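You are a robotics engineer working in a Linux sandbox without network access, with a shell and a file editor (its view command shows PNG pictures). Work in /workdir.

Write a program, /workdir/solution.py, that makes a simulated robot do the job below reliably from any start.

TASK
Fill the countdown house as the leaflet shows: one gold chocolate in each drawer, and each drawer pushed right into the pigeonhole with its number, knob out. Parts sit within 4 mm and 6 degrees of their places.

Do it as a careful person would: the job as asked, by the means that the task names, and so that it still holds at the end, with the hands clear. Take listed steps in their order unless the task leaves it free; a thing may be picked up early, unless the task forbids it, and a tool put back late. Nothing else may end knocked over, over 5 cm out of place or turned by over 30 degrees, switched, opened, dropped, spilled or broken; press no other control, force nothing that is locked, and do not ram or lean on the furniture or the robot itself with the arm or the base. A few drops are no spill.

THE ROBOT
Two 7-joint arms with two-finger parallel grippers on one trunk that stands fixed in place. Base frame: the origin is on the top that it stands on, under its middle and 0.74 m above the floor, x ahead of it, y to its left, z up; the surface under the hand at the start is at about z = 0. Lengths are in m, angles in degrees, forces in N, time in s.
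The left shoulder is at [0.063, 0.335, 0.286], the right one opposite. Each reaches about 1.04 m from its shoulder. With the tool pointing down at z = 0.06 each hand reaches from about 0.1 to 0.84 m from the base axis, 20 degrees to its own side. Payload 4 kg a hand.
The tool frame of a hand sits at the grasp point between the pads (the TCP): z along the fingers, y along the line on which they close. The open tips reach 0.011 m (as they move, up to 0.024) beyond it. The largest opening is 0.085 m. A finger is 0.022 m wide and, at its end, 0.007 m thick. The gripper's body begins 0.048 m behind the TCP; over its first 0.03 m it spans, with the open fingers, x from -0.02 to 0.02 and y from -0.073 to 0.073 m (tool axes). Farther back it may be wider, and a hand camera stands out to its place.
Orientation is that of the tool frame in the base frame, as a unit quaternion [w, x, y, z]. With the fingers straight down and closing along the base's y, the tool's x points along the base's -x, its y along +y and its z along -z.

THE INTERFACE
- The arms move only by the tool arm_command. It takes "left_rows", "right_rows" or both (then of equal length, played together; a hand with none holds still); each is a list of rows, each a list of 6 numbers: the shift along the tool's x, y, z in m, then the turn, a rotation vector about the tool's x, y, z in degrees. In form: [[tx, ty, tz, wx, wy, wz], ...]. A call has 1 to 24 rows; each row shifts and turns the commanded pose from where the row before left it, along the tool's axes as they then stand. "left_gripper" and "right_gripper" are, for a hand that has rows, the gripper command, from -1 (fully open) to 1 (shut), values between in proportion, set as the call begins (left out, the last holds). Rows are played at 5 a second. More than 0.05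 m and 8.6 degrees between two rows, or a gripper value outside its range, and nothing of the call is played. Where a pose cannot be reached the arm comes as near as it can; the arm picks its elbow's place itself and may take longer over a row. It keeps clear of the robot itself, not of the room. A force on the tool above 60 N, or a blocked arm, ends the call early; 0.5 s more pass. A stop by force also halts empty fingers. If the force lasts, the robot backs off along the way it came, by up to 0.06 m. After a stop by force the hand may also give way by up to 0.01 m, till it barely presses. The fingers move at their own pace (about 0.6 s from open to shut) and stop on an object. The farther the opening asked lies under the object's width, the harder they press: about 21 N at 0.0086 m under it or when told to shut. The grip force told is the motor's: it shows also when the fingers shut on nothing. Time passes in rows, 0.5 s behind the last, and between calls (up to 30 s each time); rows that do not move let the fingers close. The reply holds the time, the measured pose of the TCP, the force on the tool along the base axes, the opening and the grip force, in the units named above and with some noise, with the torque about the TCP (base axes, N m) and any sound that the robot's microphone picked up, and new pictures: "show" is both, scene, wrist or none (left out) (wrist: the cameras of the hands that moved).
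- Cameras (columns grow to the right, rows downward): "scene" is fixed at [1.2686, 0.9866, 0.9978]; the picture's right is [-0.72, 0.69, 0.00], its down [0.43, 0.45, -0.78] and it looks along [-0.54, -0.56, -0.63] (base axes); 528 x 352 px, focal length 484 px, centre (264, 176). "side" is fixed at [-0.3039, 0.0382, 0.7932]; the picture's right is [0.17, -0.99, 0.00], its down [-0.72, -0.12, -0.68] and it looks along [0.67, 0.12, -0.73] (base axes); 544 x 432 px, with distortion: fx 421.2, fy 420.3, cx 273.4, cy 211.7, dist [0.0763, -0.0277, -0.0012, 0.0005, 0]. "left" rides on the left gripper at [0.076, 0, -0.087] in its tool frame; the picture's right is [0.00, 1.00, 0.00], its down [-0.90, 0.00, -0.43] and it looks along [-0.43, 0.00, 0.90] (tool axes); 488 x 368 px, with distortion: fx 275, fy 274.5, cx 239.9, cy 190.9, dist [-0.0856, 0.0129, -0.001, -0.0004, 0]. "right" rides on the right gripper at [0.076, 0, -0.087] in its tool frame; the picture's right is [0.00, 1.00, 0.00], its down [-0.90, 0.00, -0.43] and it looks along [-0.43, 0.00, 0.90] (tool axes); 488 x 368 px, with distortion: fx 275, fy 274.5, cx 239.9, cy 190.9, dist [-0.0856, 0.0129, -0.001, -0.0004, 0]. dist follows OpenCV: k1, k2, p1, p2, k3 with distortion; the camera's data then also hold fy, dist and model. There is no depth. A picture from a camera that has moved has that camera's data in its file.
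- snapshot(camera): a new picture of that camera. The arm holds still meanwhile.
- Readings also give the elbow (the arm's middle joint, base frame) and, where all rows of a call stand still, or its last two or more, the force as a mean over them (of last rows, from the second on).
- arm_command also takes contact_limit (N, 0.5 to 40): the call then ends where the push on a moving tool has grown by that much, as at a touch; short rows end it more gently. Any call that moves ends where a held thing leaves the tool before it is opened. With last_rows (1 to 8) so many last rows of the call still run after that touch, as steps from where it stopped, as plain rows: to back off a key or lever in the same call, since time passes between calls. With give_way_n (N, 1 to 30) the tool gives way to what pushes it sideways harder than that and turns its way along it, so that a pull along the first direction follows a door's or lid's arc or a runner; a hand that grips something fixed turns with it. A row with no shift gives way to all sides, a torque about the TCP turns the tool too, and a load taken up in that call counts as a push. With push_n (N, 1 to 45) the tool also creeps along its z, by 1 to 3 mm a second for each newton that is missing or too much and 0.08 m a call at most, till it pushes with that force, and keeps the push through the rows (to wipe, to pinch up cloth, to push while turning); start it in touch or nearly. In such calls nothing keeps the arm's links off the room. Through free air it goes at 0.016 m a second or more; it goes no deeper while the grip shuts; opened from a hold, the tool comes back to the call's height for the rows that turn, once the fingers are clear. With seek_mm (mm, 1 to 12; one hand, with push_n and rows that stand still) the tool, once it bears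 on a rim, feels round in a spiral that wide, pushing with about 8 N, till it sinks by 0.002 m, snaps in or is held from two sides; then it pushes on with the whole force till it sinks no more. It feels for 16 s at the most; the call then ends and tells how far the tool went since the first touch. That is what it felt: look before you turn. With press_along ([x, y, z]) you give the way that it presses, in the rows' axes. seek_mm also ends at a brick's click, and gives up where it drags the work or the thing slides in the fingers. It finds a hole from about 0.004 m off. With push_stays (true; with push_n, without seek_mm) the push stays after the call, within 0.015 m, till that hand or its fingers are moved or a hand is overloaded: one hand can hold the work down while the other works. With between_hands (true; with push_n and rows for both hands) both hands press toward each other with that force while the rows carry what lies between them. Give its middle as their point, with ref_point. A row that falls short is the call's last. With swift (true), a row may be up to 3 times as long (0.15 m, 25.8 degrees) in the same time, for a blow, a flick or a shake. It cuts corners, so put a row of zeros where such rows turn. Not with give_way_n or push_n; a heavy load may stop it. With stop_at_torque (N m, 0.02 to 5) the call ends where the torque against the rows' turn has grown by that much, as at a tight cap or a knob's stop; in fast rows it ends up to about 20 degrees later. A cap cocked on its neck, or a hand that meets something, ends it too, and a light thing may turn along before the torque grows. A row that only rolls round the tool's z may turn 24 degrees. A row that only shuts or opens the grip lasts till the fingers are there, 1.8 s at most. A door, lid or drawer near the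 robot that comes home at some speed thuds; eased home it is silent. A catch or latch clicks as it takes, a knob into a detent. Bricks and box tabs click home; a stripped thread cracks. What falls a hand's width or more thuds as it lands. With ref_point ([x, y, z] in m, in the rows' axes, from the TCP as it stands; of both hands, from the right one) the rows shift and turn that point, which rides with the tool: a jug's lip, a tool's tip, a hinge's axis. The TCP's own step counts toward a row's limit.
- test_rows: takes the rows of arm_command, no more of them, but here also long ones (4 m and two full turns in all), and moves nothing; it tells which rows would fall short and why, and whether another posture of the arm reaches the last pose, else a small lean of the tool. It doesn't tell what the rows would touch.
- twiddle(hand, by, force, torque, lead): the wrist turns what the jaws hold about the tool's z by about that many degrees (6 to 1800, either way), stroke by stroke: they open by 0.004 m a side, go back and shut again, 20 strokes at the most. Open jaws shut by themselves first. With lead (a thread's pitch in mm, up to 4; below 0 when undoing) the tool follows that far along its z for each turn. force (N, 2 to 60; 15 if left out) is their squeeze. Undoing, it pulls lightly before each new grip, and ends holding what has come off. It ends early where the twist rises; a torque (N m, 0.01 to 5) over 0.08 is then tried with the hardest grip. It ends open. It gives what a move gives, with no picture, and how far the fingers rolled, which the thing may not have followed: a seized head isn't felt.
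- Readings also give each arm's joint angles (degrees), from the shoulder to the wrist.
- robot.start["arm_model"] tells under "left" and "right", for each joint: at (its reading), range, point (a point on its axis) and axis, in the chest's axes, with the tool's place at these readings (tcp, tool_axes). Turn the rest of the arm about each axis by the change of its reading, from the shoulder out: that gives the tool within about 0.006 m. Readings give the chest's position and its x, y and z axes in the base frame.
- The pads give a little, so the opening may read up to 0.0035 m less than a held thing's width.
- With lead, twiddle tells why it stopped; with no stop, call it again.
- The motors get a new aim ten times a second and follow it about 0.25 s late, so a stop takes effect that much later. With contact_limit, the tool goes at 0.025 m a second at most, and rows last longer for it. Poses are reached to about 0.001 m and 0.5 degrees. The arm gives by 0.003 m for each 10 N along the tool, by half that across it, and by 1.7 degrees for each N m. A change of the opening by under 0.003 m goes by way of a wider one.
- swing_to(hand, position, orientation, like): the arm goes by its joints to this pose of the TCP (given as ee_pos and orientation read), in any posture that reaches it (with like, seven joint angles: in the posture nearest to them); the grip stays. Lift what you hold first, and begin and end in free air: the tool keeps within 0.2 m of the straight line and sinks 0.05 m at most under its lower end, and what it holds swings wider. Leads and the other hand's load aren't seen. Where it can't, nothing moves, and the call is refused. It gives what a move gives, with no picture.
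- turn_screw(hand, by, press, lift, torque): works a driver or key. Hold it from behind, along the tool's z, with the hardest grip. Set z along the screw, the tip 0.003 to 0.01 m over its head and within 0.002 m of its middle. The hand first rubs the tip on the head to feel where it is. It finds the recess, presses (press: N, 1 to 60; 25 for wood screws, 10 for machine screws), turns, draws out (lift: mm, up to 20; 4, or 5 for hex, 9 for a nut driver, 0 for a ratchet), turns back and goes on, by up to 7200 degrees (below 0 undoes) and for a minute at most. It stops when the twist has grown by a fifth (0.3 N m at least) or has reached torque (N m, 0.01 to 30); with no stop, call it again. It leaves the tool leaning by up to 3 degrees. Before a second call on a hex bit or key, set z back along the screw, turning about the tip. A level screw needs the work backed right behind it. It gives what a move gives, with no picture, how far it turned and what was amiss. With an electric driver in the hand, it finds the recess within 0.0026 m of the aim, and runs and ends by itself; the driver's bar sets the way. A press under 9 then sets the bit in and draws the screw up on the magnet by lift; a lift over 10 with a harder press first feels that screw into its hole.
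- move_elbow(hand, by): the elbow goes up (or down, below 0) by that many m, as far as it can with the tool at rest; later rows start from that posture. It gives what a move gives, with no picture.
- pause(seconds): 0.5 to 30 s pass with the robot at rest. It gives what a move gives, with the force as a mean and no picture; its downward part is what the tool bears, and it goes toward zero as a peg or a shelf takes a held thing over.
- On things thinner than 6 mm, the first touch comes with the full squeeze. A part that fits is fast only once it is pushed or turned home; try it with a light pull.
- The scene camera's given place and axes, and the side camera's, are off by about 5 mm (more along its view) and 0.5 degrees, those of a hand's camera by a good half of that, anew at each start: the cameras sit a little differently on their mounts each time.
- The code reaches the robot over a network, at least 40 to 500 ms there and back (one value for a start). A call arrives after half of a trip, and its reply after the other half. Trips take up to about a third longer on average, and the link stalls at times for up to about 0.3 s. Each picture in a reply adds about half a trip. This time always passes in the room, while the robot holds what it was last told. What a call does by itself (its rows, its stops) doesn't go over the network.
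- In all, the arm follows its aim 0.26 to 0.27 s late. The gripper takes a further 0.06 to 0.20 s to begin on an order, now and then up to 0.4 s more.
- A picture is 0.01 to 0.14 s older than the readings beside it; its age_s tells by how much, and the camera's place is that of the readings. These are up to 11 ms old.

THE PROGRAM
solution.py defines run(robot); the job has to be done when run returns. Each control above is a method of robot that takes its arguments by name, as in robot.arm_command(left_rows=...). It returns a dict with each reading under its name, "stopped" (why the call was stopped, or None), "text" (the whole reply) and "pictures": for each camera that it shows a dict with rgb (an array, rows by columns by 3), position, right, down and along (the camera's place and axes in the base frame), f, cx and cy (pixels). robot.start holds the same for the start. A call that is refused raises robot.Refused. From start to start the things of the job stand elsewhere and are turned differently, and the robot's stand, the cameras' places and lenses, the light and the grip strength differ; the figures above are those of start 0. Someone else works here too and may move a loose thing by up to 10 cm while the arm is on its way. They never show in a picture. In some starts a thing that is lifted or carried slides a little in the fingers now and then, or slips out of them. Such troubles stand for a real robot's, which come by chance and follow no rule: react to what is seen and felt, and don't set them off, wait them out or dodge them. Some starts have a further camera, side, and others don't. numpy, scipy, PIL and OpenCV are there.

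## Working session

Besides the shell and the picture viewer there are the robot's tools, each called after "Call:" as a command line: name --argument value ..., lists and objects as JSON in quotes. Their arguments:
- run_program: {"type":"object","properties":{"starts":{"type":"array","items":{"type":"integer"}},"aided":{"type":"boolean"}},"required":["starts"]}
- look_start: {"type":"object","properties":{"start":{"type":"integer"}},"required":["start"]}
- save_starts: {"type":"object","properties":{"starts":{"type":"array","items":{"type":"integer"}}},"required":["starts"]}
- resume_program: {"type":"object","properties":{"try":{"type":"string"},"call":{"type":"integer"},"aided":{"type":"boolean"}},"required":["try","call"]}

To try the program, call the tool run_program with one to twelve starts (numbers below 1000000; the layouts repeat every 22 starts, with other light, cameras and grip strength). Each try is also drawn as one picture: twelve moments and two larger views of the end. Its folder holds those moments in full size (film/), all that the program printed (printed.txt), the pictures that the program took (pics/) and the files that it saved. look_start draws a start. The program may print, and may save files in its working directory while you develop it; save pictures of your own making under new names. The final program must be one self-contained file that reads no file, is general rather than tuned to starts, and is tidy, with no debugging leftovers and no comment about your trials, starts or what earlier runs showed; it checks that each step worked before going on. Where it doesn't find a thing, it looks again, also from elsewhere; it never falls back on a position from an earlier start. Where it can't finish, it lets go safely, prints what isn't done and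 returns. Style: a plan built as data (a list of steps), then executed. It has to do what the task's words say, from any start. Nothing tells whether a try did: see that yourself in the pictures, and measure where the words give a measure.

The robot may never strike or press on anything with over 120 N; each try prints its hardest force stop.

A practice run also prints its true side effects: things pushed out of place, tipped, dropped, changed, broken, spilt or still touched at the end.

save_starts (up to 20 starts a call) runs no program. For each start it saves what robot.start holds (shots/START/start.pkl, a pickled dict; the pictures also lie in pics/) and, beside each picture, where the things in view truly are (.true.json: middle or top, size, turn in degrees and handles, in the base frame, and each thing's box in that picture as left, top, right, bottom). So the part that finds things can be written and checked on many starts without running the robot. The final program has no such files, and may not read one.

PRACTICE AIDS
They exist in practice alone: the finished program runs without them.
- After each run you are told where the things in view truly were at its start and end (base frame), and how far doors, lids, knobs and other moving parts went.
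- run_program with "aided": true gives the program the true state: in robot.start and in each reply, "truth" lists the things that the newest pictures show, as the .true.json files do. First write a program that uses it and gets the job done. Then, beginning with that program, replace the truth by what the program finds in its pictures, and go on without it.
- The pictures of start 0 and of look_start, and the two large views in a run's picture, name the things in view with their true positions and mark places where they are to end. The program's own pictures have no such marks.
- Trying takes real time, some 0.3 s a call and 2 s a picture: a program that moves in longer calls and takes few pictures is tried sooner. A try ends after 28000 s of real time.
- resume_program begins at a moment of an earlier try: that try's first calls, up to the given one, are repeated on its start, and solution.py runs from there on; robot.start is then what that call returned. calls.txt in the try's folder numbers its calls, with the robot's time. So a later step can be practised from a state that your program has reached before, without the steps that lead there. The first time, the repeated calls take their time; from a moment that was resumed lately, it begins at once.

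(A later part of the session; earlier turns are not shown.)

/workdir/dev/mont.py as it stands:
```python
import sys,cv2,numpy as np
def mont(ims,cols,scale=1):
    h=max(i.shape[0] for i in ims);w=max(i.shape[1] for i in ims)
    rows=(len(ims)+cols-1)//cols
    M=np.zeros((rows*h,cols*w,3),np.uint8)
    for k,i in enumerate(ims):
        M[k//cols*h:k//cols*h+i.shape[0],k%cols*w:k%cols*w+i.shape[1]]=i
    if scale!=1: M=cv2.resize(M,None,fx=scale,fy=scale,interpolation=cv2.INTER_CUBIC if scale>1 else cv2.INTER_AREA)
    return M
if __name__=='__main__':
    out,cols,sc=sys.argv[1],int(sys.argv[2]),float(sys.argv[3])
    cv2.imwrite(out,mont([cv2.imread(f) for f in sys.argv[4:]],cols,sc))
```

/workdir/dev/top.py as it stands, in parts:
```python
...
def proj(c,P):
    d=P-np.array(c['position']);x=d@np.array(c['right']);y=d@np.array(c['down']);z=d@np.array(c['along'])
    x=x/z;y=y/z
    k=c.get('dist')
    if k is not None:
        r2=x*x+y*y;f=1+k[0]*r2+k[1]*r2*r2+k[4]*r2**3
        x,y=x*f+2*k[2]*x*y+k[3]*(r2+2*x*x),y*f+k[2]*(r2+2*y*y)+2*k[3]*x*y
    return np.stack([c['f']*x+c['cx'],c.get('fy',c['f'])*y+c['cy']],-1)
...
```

View /workdir/dev/a.png

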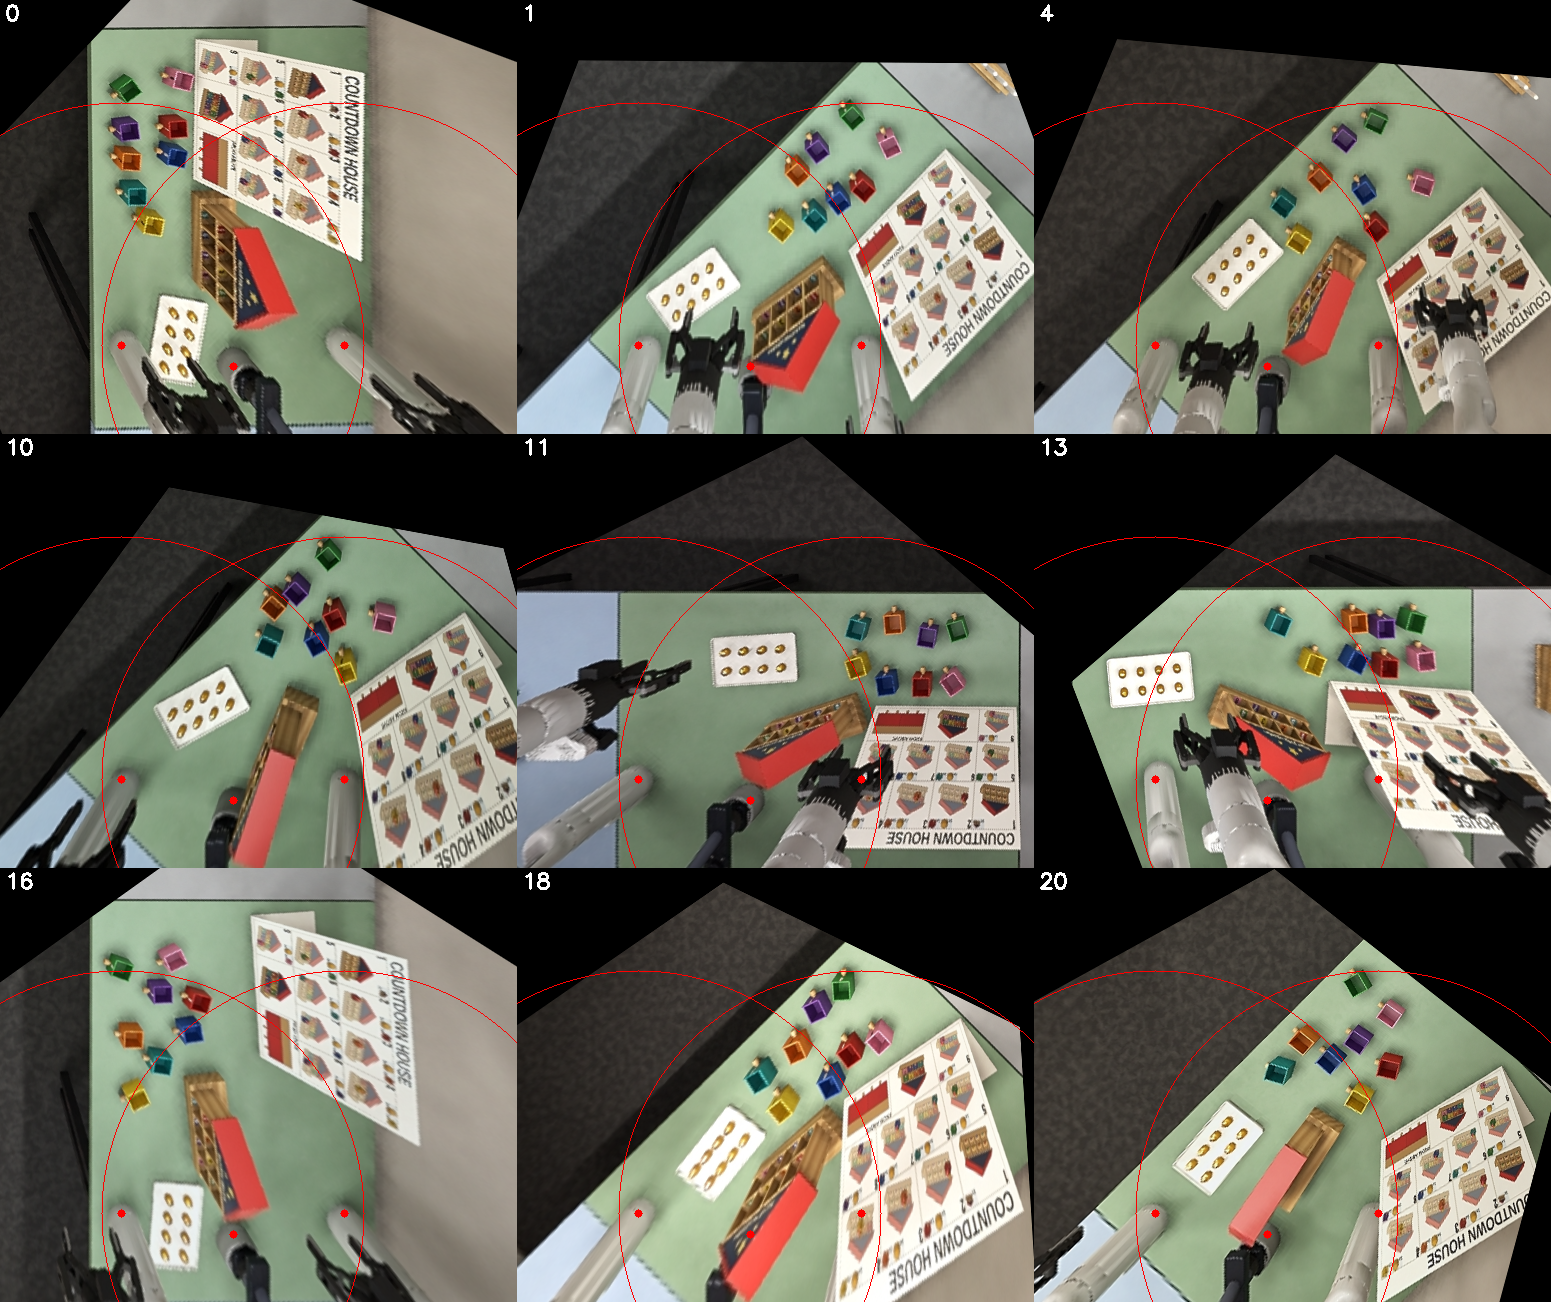

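View /workdir/dev/b.png

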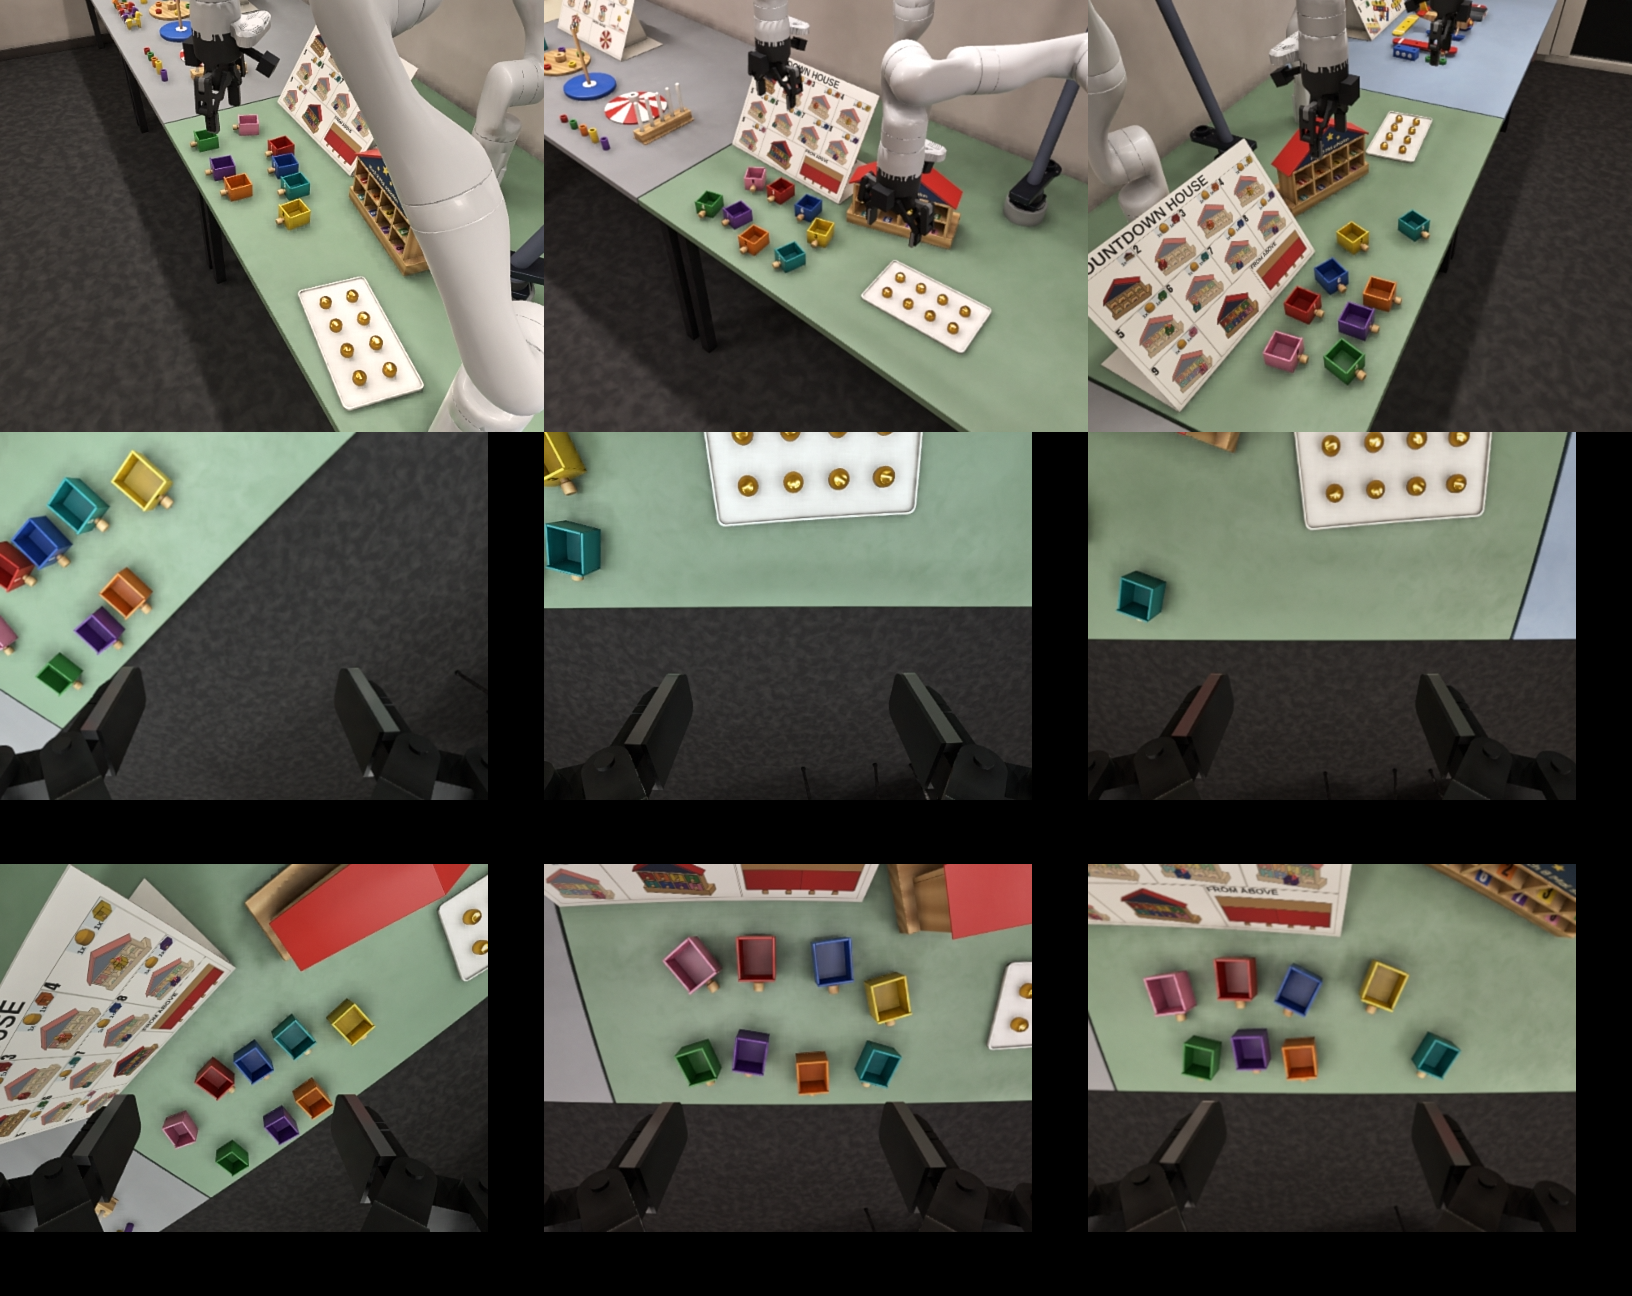

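```bash
cd /workdir; cat > dev/lib0.py <<'E'
import numpy as np, cv2, pickle, time
from scipy.spatial.transform import Rotation as Rot
def rot(v,deg=True): return Rot.from_rotvec(np.asarray(v,float),degrees=deg).as_matrix()
def q2R(q): return Rot.from_quat([q[1],q[2],q[3],q[0]]).as_matrix()
def R2q(R):
    q=Rot.from_matrix(R).as_quat(); return [float(q[3]),float(q[0]),float(q[1]),float(q[2])]
def tool(az,tilt,roll=0):
    """camera side (tool x) toward azimuth az when vertical; tilt>0: fingers lean toward az (camera on top); tilt<0: camera underneath"""
    R=rot([0,0,az])@np.diag([1.,-1,-1])
    return R@rot([0,tilt,0])@rot([0,0,roll])
class Kin:
    def __init__(s,start,hand):
        m=start['arm_model'][hand];A=np.array(start['chest axes']).T;c=np.array(start['chest position'])
        s.q0=np.array(m['at']);s.lim=np.array(m['range']);s.pt=np.array(m['point'])@A.T+c
        s.ax=np.array(m['axis'])@A.T;s.ax/=np.linalg.norm(s.ax,axis=1)[:,None]
        s.p=A@np.array(m['tcp'])+c;s.R=A@np.array(m['tool_axes']).T
    def fk(s,q):
        R=np.eye(3);t=np.zeros(3);P=[];W=[]
        for i in range(7):
            P.append(R@s.pt[i]+t);W.append(R@s.ax[i])
            r=cv2.Rodrigues(s.ax[i]*np.radians(q[i]-s.q0[i]))[0]
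            t=t+R@(s.pt[i]-r@s.pt[i]);R=R@r
        return R@s.p+t,R@s.R,np.array(P),np.array(W)
    def ik(s,p,R,q,n=100):
        q=np.array(q,float)
        for k in range(n):
            pp,RR,P,W=s.fk(q)
            e=np.r_[p-pp,0.3*cv2.Rodrigues(R@RR.T)[0].ravel()]
            if np.linalg.norm(e)<1e-4: return q
            J=np.r_[np.cross(W,pp-P).T,0.3*W.T]
            dq=np.degrees(J.T@np.linalg.solve(J@J.T+1e-3*np.eye(6),e))
            dq*=min(1,20/np.abs(dq).max())
            q=np.clip(q+dq,s.lim[:,0]+3,s.lim[:,1]-3)
        return None
class Rob:
    def __init__(s,robot):
        s.r=robot;s.last=robot.start;s.kin={h:Kin(robot.start,h) for h in('left','right')};s.n=0;s.log=[]
    def pose(s,h): return np.array(s.last[h+'_ee_pos']),q2R(s.last[h+'_orientation'])
    def q(s,h): return np.array(s.last[h+'_joint angles'])
    def rows(s,h,p,R,step=0.04,turn=8):
        p0,R0=s.pose(h);w=Rot.from_matrix(R0.T@R).as_rotvec(degrees=True)
        n=int(max(1,np.ceil(np.linalg.norm(p-p0)/step),np.ceil(np.linalg.norm(w)/turn)))
        return [[*map(float,(R0@rot(w*k/n)).T@(p-p0)/n),*map(float,w/n)] for k in range(n)]
    def move(s,h,p,R=None,step=0.04,turn=8,grip=None,**kw):
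        p=np.array(p,float)
        if R is None:R=s.pose(h)[1]
        rows=s.rows(h,p,R,step,turn)
        if grip is not None: kw[h+'_gripper']=grip
        for k in range(0,len(rows),24):
            s.last=s.r.arm_command(**{h+'_rows':rows[k:k+24]},**kw)
            if s.last['stopped']: break
        s.rep(h,p,R)
        return s.last
    def rep(s,h,p,R):
        pp,RR=s.pose(h)
        print(h,'t',s.last['time_s'],'err',((pp-p)*1000).round(1),Rot.from_matrix(RR@R.T).as_rotvec(degrees=True).round(2),'q',s.q(h),'F',s.last[h+'_force'],'open',s.last[h+'_opening'],s.last[h+'_grip_force'],s.last['stopped'])
    def grip(s,h,g,n=1):
        s.last=s.r.arm_command(**{h+'_rows':[[0]*6]*n,h+'_gripper':g});print('grip',g,s.last[h+'_opening'],s.last[h+'_grip_force'],s.last[h+'_force'],s.last['time_s'])
    def swing(s,h,p,R,like=None):
        kw={} if like is None else {'like':[float(x) for x in like]}
        s.last=s.r.swing_to(hand=h,position=[float(x) for x in p],orientation=R2q(R),**kw);s.rep(h,np.array(p),R)
    def snap(s,c,name=None):
        r=s.r.snapshot(camera=c);s.snapr=r
        d=dict(r['pictures'][c]);d['reply']={k:v for k,v in r.items() if k!='pictures'};d['last']={k:v for k,v in s.last.items() if k not in('pictures','arm_model')};d['cam']=c
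        pickle.dump(d,open(f'p{s.n:03d}.pkl','wb'));s.n+=1
        return d
CAM=np.array([0.076,0,-0.087]);ALONG=np.array([-0.431,0,0.902])
def view(target,az,pitch,dist):
    """camera looks at target along azimuth az, pitch degrees from straight down, upright picture"""
    R=tool(az,pitch+25.5)
    return np.array(target)-R@ALONG*dist-R@CAM,R
E
cat > dev/e1.py <<'E'
def run(robot):
    import os
    print(os.getcwd(),os.listdir('.'))
    r=Rob(robot)
    T={t['name']:t for t in robot.start['truth']} if isinstance(robot.start['truth'],list) else robot.start['truth']
    print(robot.start['truth'])
    H=np.array([0.224,-0.126,0]);yaw=128;n=rot([0,0,yaw])@np.array([0,-1,0]);u=rot([0,0,yaw])@np.array([1,0,0])
    az=yaw+90
    F=H+n*0.05+[0,0,0.075]
    h='left'
    r.move('right',[0.3,-0.45,0.45])
    def go(p,R):
        q=r.kin[h].ik(p,R,r.q(h));print('ik',q)
        try: r.swing(h,p,R,q)
        except robot.Refused as e: print(e)
    go(*view(F,az,25,0.35));r.snap(h);print(r.snapr['text']);print(r.snapr.keys());r.snap('scene');r.snap('side')
    r.move(h,*view(F,az,40,0.25));r.snap(h)
    r.move(h,*view(F,az,55,0.22));r.snap(h);r.snap('scene');r.snap('side')
    r.move(h,*view(F+u*0.06,az,55,0.18));r.snap(h)
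    r.move(h,*view(F-u*0.06,az,55,0.18));r.snap(h)
    r.move(h,*view(F,az+25,50,0.22));r.snap(h)
    r.move(h,*view(F,az-25,50,0.22));r.snap(h)
    D=np.array([0.45,-0.07,0.02]);az=180-43+90
    r.move(h,*view(D,az,20,0.25));r.snap(h)
    r.move(h,*view(D,az,0,0.18));r.snap(h)
    r.move(h,*view(D,az,30,0.15));r.snap(h)
    r.move(h,*view(D,az-40,30,0.15));r.snap(h)
    r.move(h,*view(D,az-70,40,0.15));r.snap(h)
    r.move(h,*view(D,az-70,20,0.3))
    L=np.array([0.36,-0.45,0.14])
    r.move(h,*view(L,-135,30,0.42));r.snap(h)
    C=np.array([0.256,0.178,0.02])
    r.move(h,[0.45,0.05,0.3],tool(200,25))
    r.move(h,*view(C,200,0,0.25));r.snap(h)
    r.move(h,*view(C,200,25,0.16));r.snap(h)
    for g in (0,0.3,0.6,1):
        r.grip(h,g);r.snap(h)
E
cat dev/lib0.py dev/e1.py > solution.py
```

```text
(no output)
```

Call:
run_program --starts '[1]' --aided true

```text
start 1: the program ran to its end; ended at 36 s after 45 calls; force stops 0; side effects: none; picture: runs/003_start1/film.png
truly, at the start (base frame, m): countdown house middle [0.224, -0.126, 0.109], turned 128.0 degrees; red little drawer middle [0.569, -0.312, 0.021], turned 138.0 degrees; gold chocolate middle [0.316, 0.136, 0.015], turned 125.0 degrees; orange little drawer middle [0.616, -0.12, 0.021], turned 132.0 degrees; gold chocolate middle [0.285, 0.18, 0.015], turned 165.0 degrees; yellow little drawer middle [0.454, -0.072, 0.021], turned 137.0 degrees; gold chocolate middle [0.253, 0.224, 0.015], turned -155.0 degrees; green little drawer middle [0.778, -0.282, 0.021], turned 131.0 degrees; gold chocolate middle [0.222, 0.268, 0.015], turned -115.0 degrees; teal little drawer middle [0.483, -0.17, 0.021], turned 134.0 degrees; gold chocolate middle [0.27, 0.103, 0.015],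 turned -75.0 degrees; blue little drawer middle [0.534, -0.241, 0.021], turned 127.0 degrees; gold chocolate middle [0.239, 0.147, 0.015], turned -35.0 degrees; purple little drawer middle [0.684, -0.18, 0.021], turned 127.0 degrees; gold chocolate middle [0.208, 0.191, 0.015], turned 5.0 degrees; pink little drawer middle [0.697, -0.393, 0.021], turned 114.0 degrees
truly, at the end (base frame, m): countdown house middle [0.224, -0.126, 0.109], turned 128.0 degrees; red little drawer middle [0.569, -0.312, 0.021], turned 138.0 degrees; gold chocolate middle [0.316, 0.136, 0.015], turned 125.0 degrees; orange little drawer middle [0.616, -0.12, 0.021], turned 132.0 degrees; gold chocolate middle [0.285, 0.18, 0.015], turned 165.0 degrees; yellow little drawer middle [0.454, -0.072, 0.021], turned 137.0 degrees; gold chocolate middle [0.253, 0.224, 0.015], turned -155.0 degrees; green little drawer middle [0.778, -0.282, 0.021], turned 131.0 degrees; gold chocolate middle [0.222, 0.268, 0.015], turned -115.0 degrees; teal little drawer middle [0.483, -0.17, 0.021], turned 134.0 degrees; gold chocolate middle [0.27, 0.103, 0.015], turned -75.0 degrees; blue little drawer middle [0.534, -0.241, 0.021], turned 127.0 degrees; gold chocolate middle [0.239, 0.147, 0.015], turned -35.0 degrees; purple little drawer middle [0.684, -0.18, 0.021], turned 127.0 degrees; gold chocolate middle [0.208, 0.191, 0.015], turned 5.0 degrees; pink little drawer middle [0.697, -0.393, 0.021], turned 114.0 degrees
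.8] open 0.0854 0.1 None
taken
dict_keys(['stopped', 'text', 'taken', 'truth', 'pictures'])
left t 5.9 err [-1.  -0.3 -0.6] [ 0.   -0.04  0.18] q [  5.   58.  -25.7  85.  -35.   78.3 135.1] F [-0.4, -0.2, -0.7] open 0.0854 0.1 None
left t 7.0 err [-0.2  0.8  1.8] [-0.18 -0.25 -0.02] q [  2.7  73.7 -28.2  79.2 -36.5  83.5 141.2] F [0.4, -0.7, -0.4] open 0.0854 0.0 None
left t 8.5 err [-0.   0.4 -1.5] [-0.02  0.22  0.19] q [  0.   73.6 -27.1  93.  -36.4  74.8 150. ] F [0.1, -0.3, 0.6] open 0.0854 0.0 None
left t 10.0 err [-0.9 -0.6  0.2] [ 0.1   0.28 -0.39] q [ 10.1  79.5 -29.4  68.3 -38.3  83.5 136.1] F [-0.9, -0.7, 0.3] open 0.0854 0.1 None
left t 11.5 err [-0.2 -0.2  1. ] [ 0.14 -0.49  0.25] q [-13.4  64.3 -32.9 115.3 -55.   51.6 160. ] F [0.1, 1.4, -0.5] open 0.0854 0.1 None
left t 13.6 err [ 2.6 -0.2 -1.9] [0.03 0.27 0.03] q [ 21.2  83.4 -29.   39.2 -25.8 112.9 128.4] F [-0.6, -0.3, -0.4] open 0.0854 0.0 None
left t 15.6 err [0.5 0.3 0.6] [-0.05  0.05  0.18] q [  8.5  58.1 -18.9  64.  -26.2  79.3 121. ] F [-0.4, -0.5, -1.7] open 0.0854 0.1 None
left t 16.9 err [-0.2 -1.5  0.8] [ 0.24 -0.11 -0.3 ] q [ 22.9  51.  -12.1  75.9 -17.7  60.5 111.8] F [-0.3, -0.5, -0.3] open 0.0854 0.1 None
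left t 18.4 err [-0.1 -0.   0.9] [-0.16 -0.09 -0.03] q [  6.8  72.3 -22.4  63.5 -29.   74.6 129.3] F [0.2, -0.4, 0.0] open 0.0854 0.1 None
left t 20.4 err [-5.9  9.8 -0.1] [-0.03 -0.13 13.72] q [ 22.3  94.  -34.9   6.2  -7.4 117.9 125.7] F [0.6, -0.5, 0.8] open 0.0854 0.2 None
left t 21.8 err [-5.8 34.4  7.8] [ -0.26 -10.36  43.61] q [ 21.9  93.4 -34.8   8.2  -7.3 116.7 125.9] F [0.2, -0.5, -0.2] open 0.0854 0.1 None
left t 23.1 err [ -47.7   52.6 -148.9] [ 0.23 10.16 43.18] q [ 22.1  94.2 -43.2   6.7   0.9 117.6 125.4] F [-0.1, -0.1, -0.7] open 0.0854 0.1 None
left t 24.3 err [  -1.3  218.7 -287.7] [ -0.24  -0.39 -20.41] q [ 24.8  89.4 -45.4   5.8  -2.5 116.7 116.1] F [0.2, -0.4, -0.3] open 0.0854 0.0 None
left t 26.7 err [ 1.1  3.  -0.6] [-0.29 -0.06  0.48] q [  2.6  44.9 -50.4  60.   10.1  98.3 113.9] F [0.5, 1.2, -0.7] open 0.0854 0.1 None
left t 28.7 err [-1.6  1.8  2. ] [ 0.25  0.22 -0.47] q [-23.7  33.5 -55.4 115.8   8.7  61.6 124.1] F [0.1, 0.1, -0.1] open 0.0854 0.1 None
left t 30.2 err [ 0.5 -1.3 -0.5] [-0.19 -0.06 -0.17] q [-20.8  65.6 -45.4 100.5  11.9  69.7 132.1] F [-0.4, 0.4, 0.1] open 0.0854 0.0 None
grip 0 0.0418 0.2 [0.3, 0.3, -0.2] 32.0
grip 0.3 0.0304 0.1 [0.0, 0.4, 0.2] 33.2
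grip 0.6 0.0174 0.0 [0.1, -0.2, 0.5] 34.4
grip 1 0.0 22.5 [0.9, -0.4, 0.8] 35.6
```

```bash
cd /workdir; ls runs/003_start1 runs/003_start1/pics | head -90; head -c 600 runs/003_start1/printed.txt; grep -n "^ik\|^left t [0-5]\.\|^right" runs/003_start1/printed.txt
```

```text
runs/003_start1:
calls.txt
film
film.png
p000.pkl
p001.pkl
p002.pkl
p003.pkl
p004.pkl
p005.pkl
p006.pkl
p007.pkl
p008.pkl
p009.pkl
p010.pkl
p011.pkl
p012.pkl
p013.pkl
p014.pkl
p015.pkl
p016.pkl
p017.pkl
p018.pkl
p019.pkl
p020.pkl
p021.pkl
p022.pkl
pics
printed.txt
solution.py

runs/003_start1/pics:
000_left.json
000_left.png
000_right.json
000_right.png
000_scene.json
000_scene.png
000_side.json
000_side.png
003_left.json
003_left.png
004_scene.json
004_scene.png
005_side.json
005_side.png
007_left.json
007_left.png
009_left.json
009_left.png
010_scene.json
010_scene.png
011_side.json
011_side.png
013_left.json
013_left.png
015_left.json
015_left.png
017_left.json
017_left.png
020_left.json
020_left.png
022_left.json
022_left.png
024_left.json
024_left.png
026_left.json
026_left.png
029_left.json
029_left.png
031_left.json
031_left.png
034_left.json
034_left.png
038_left.json
038_left.png
040_left.json
040_left.png
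043_left.json
043_left.png
045_left.json
045_left.png
047_left.json
047_left.png
049_left.json
049_left.png
/workdir/runs/003_start1 ['.link', 'solution.py', 'printed.txt', 'pics']
[{'name': 'countdown house', 'centre': [0.224, -0.126, 0.109], 'size': [0.268, 0.107, 0.218], 'yaw': 128.0, 'tilt': 0, 'foot_top_z': [0.0, 0.218]}, {'name': 'red little drawer', 'centre': [0.569, -0.312, 0.021], 'size': [0.05, 0.075, 0.042], 'yaw': 138.0, 'tilt': 0, 'foot_top_z': [0.0, 0.042]}, {'name': 'gold chocolate', 'centre': [0.316, 0.136, 0.015], 'size': [0.024, 0.024, 0.021], 'yaw': 125.0, 'tilt': 0, 'foot_top_z': [0.004, 0.025]}, {'name': 'orange little drawer', 'centre': [0.616, -0.12, 0.021], 'size': [0.05, 0.03:right t 1.6 err [-1.3 -1.1 -0.3] [ 0.34 -0.23  0.  ] q [ -94.8   33.6 -122.    84.5   30.2  111.5  160.2] F [-0.2, -0.3, -0.2] open 0.0854 0.0 None
4:ik [  8.60272105  39.44527774 -23.319158    80.13636065 -31.22151372
6:left t 4.4 err [-0.2  0.3 -0.4] [ 0.01  0.03 -0.22] q [  8.   39.7 -24.4  80.  -30.6  85.7 120.7] F [0.4, 0.0, -0.8] open 0.0854 0.1 None
9:left t 5.9 err [-1.  -0.3 -0.6] [ 0.   -0.04  0.18] q [  5.   58.  -25.7  85.  -35.   78.3 135.1] F [-0.4, -0.2, -0.7] open 0.0854 0.1 None
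```

View /workdir/runs/003_start1/film.png

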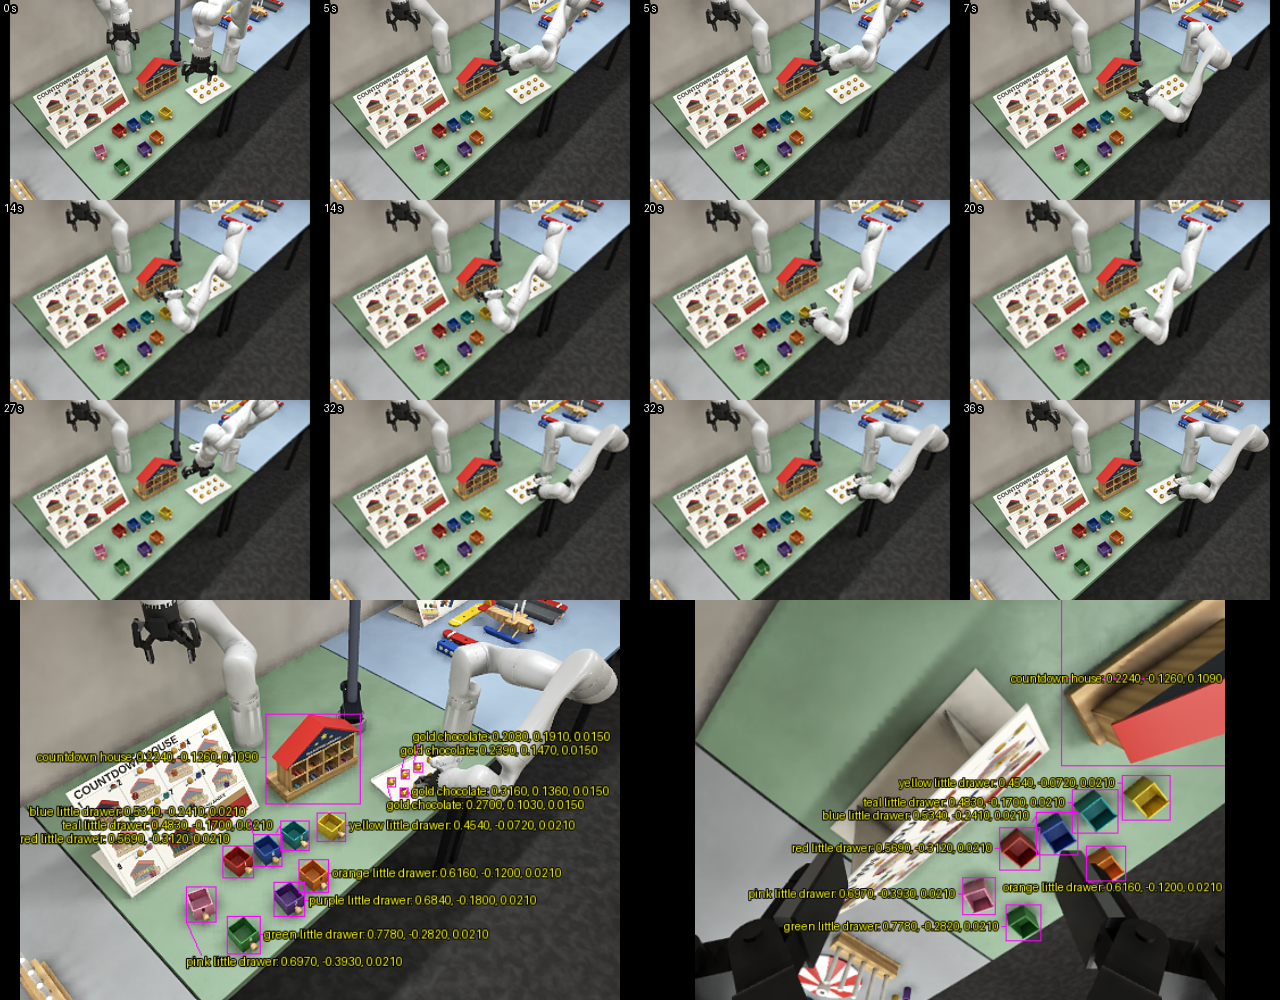

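```bash
cd /workdir; P=runs/003_start1/pics; python3 dev/mont.py dev/a.png 2 1.7 $P/{009,013,015,020}_left.png;  python3 dev/mont.py dev/b.png 3 1.1 $P/{022,024,026,029,034,038,040,043,049}_left.png
```

```text
(no output)
```

View /workdir/dev/a.png

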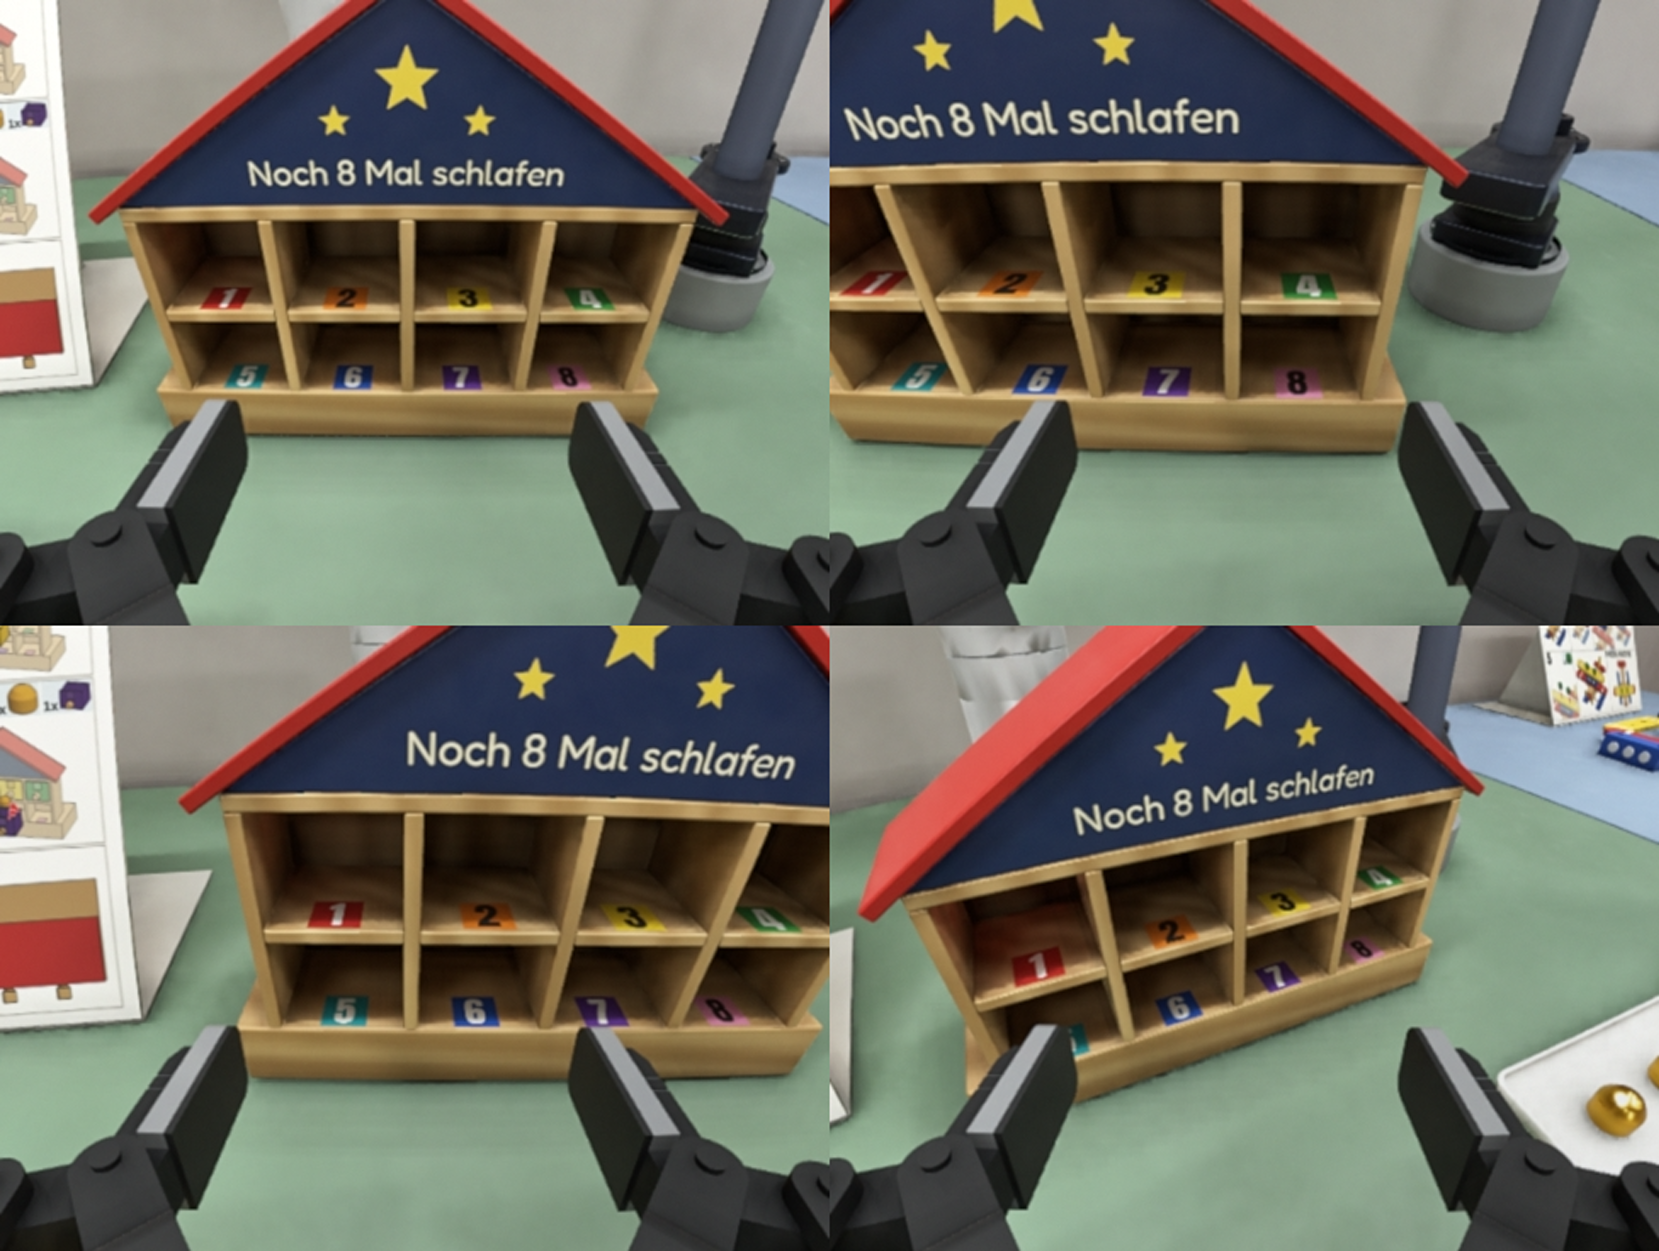

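View /workdir/dev/b.png

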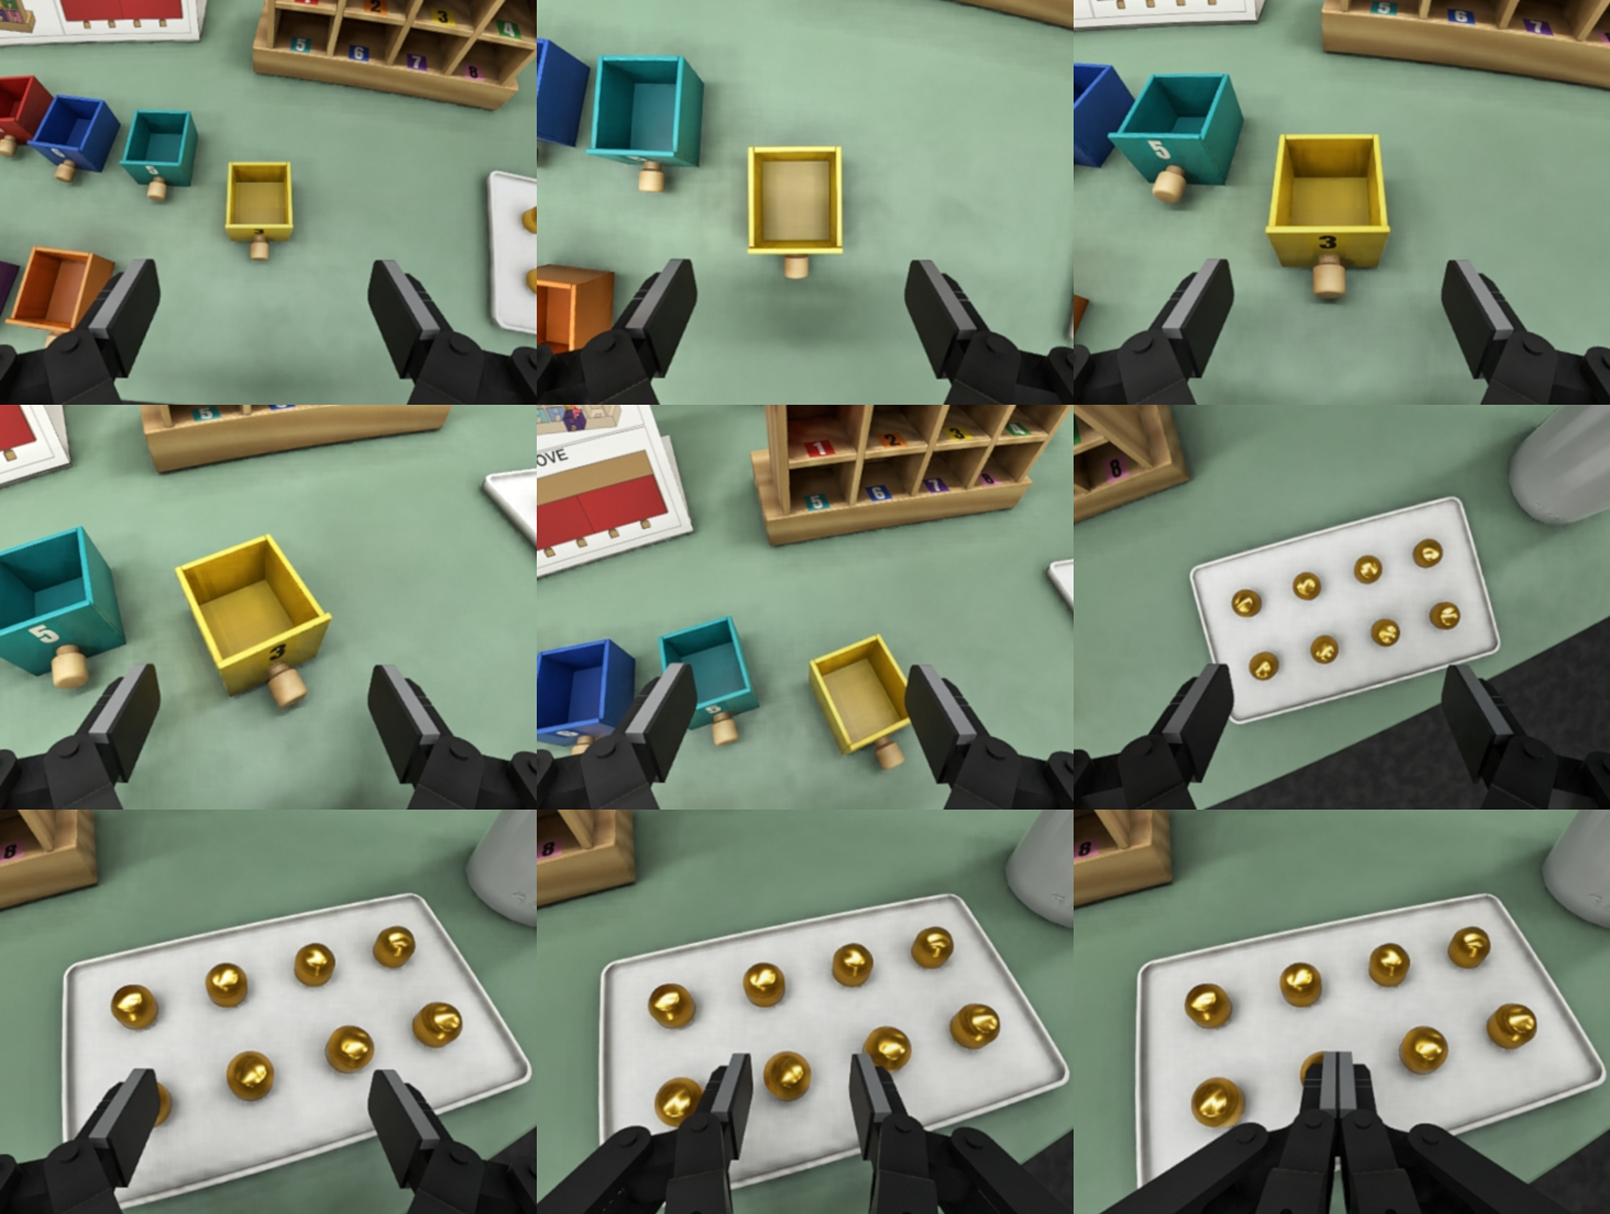

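```bash
cd /workdir; cat > dev/rect.py <<'E'
import sys,pickle,cv2,numpy as np
sys.path.insert(0,'/workdir/dev')
from top import proj
from lib0 import *
from mont import mont
def rect(c,o,u,v,ur,vr,res,grid=0.01):
    us=np.arange(ur[0],ur[1],res);vs=np.arange(vr[1],vr[0],-res)
    U,V=np.meshgrid(us,vs)
    uv=proj(c,np.array(o)+U[...,None]*u+V[...,None]*v).astype(np.float32)
    im=cv2.remap(c['rgb'][...,::-1].copy(),uv[...,0],uv[...,1],cv2.INTER_CUBIC)
    if grid:
        for a in np.arange(np.ceil(ur[0]/grid),ur[1]/grid)*grid:
            x=int(round((a-ur[0])/res))
            for b in np.arange(np.ceil(vr[0]/grid),vr[1]/grid)*grid:
                y=int(round((vr[1]-b)/res));cv2.circle(im,(x,y),1,(255,255,255),-1)
            cv2.putText(im,f'{a*1000:.0f}',(x-8,10),0,0.33,(0,255,255),1)
        for b in np.arange(np.ceil(vr[0]/grid),vr[1]/grid)*grid:
            y=int(round((vr[1]-b)/res));cv2.putText(im,f'{b*1000:.0f}',(0,y+3),0,0.33,(0,255,255),1)
    return im
def L(run,k): return pickle.load(open(f'/workdir/runs/{run}/p{k:03d}.pkl','rb'))
E
python3 - <<'E'
import sys;sys.path.insert(0,'dev')
from rect import *
H=np.array([0.224,-0.126,0]);yaw=128;n=rot([0,0,yaw])@np.array([0,-1,0]);u=rot([0,0,yaw])@np.array([1,0,0]);z=np.array([0,0,1.])
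ims=[rect(L('003_start1',k),H+n*0.048,u,z,(-0.145,0.145),(-0.01,0.23),0.00036) for k in (3,4,9,10)]
cv2.imwrite('dev/a.png',mont(ims,2))
D=np.array([0.454,-0.072,0]);yaw=137;n=rot([0,0,yaw])@np.array([0,-1,0]);u=rot([0,0,yaw])@np.array([1,0,0])
ims=[rect(L('003_start1',k),D+z*0.042,u,-n,(-0.04,0.04),(-0.05,0.05),0.0002) for k in (11,12,13,14)]
ims+=[rect(L('003_start1',k),D+z*0.014,u,-n,(-0.04,0.04),(-0.05,0.05),0.0002) for k in (11,12,13,14)]
cv2.imwrite('dev/b.png',mont(ims,4))
E
```

```text
(no output)
```

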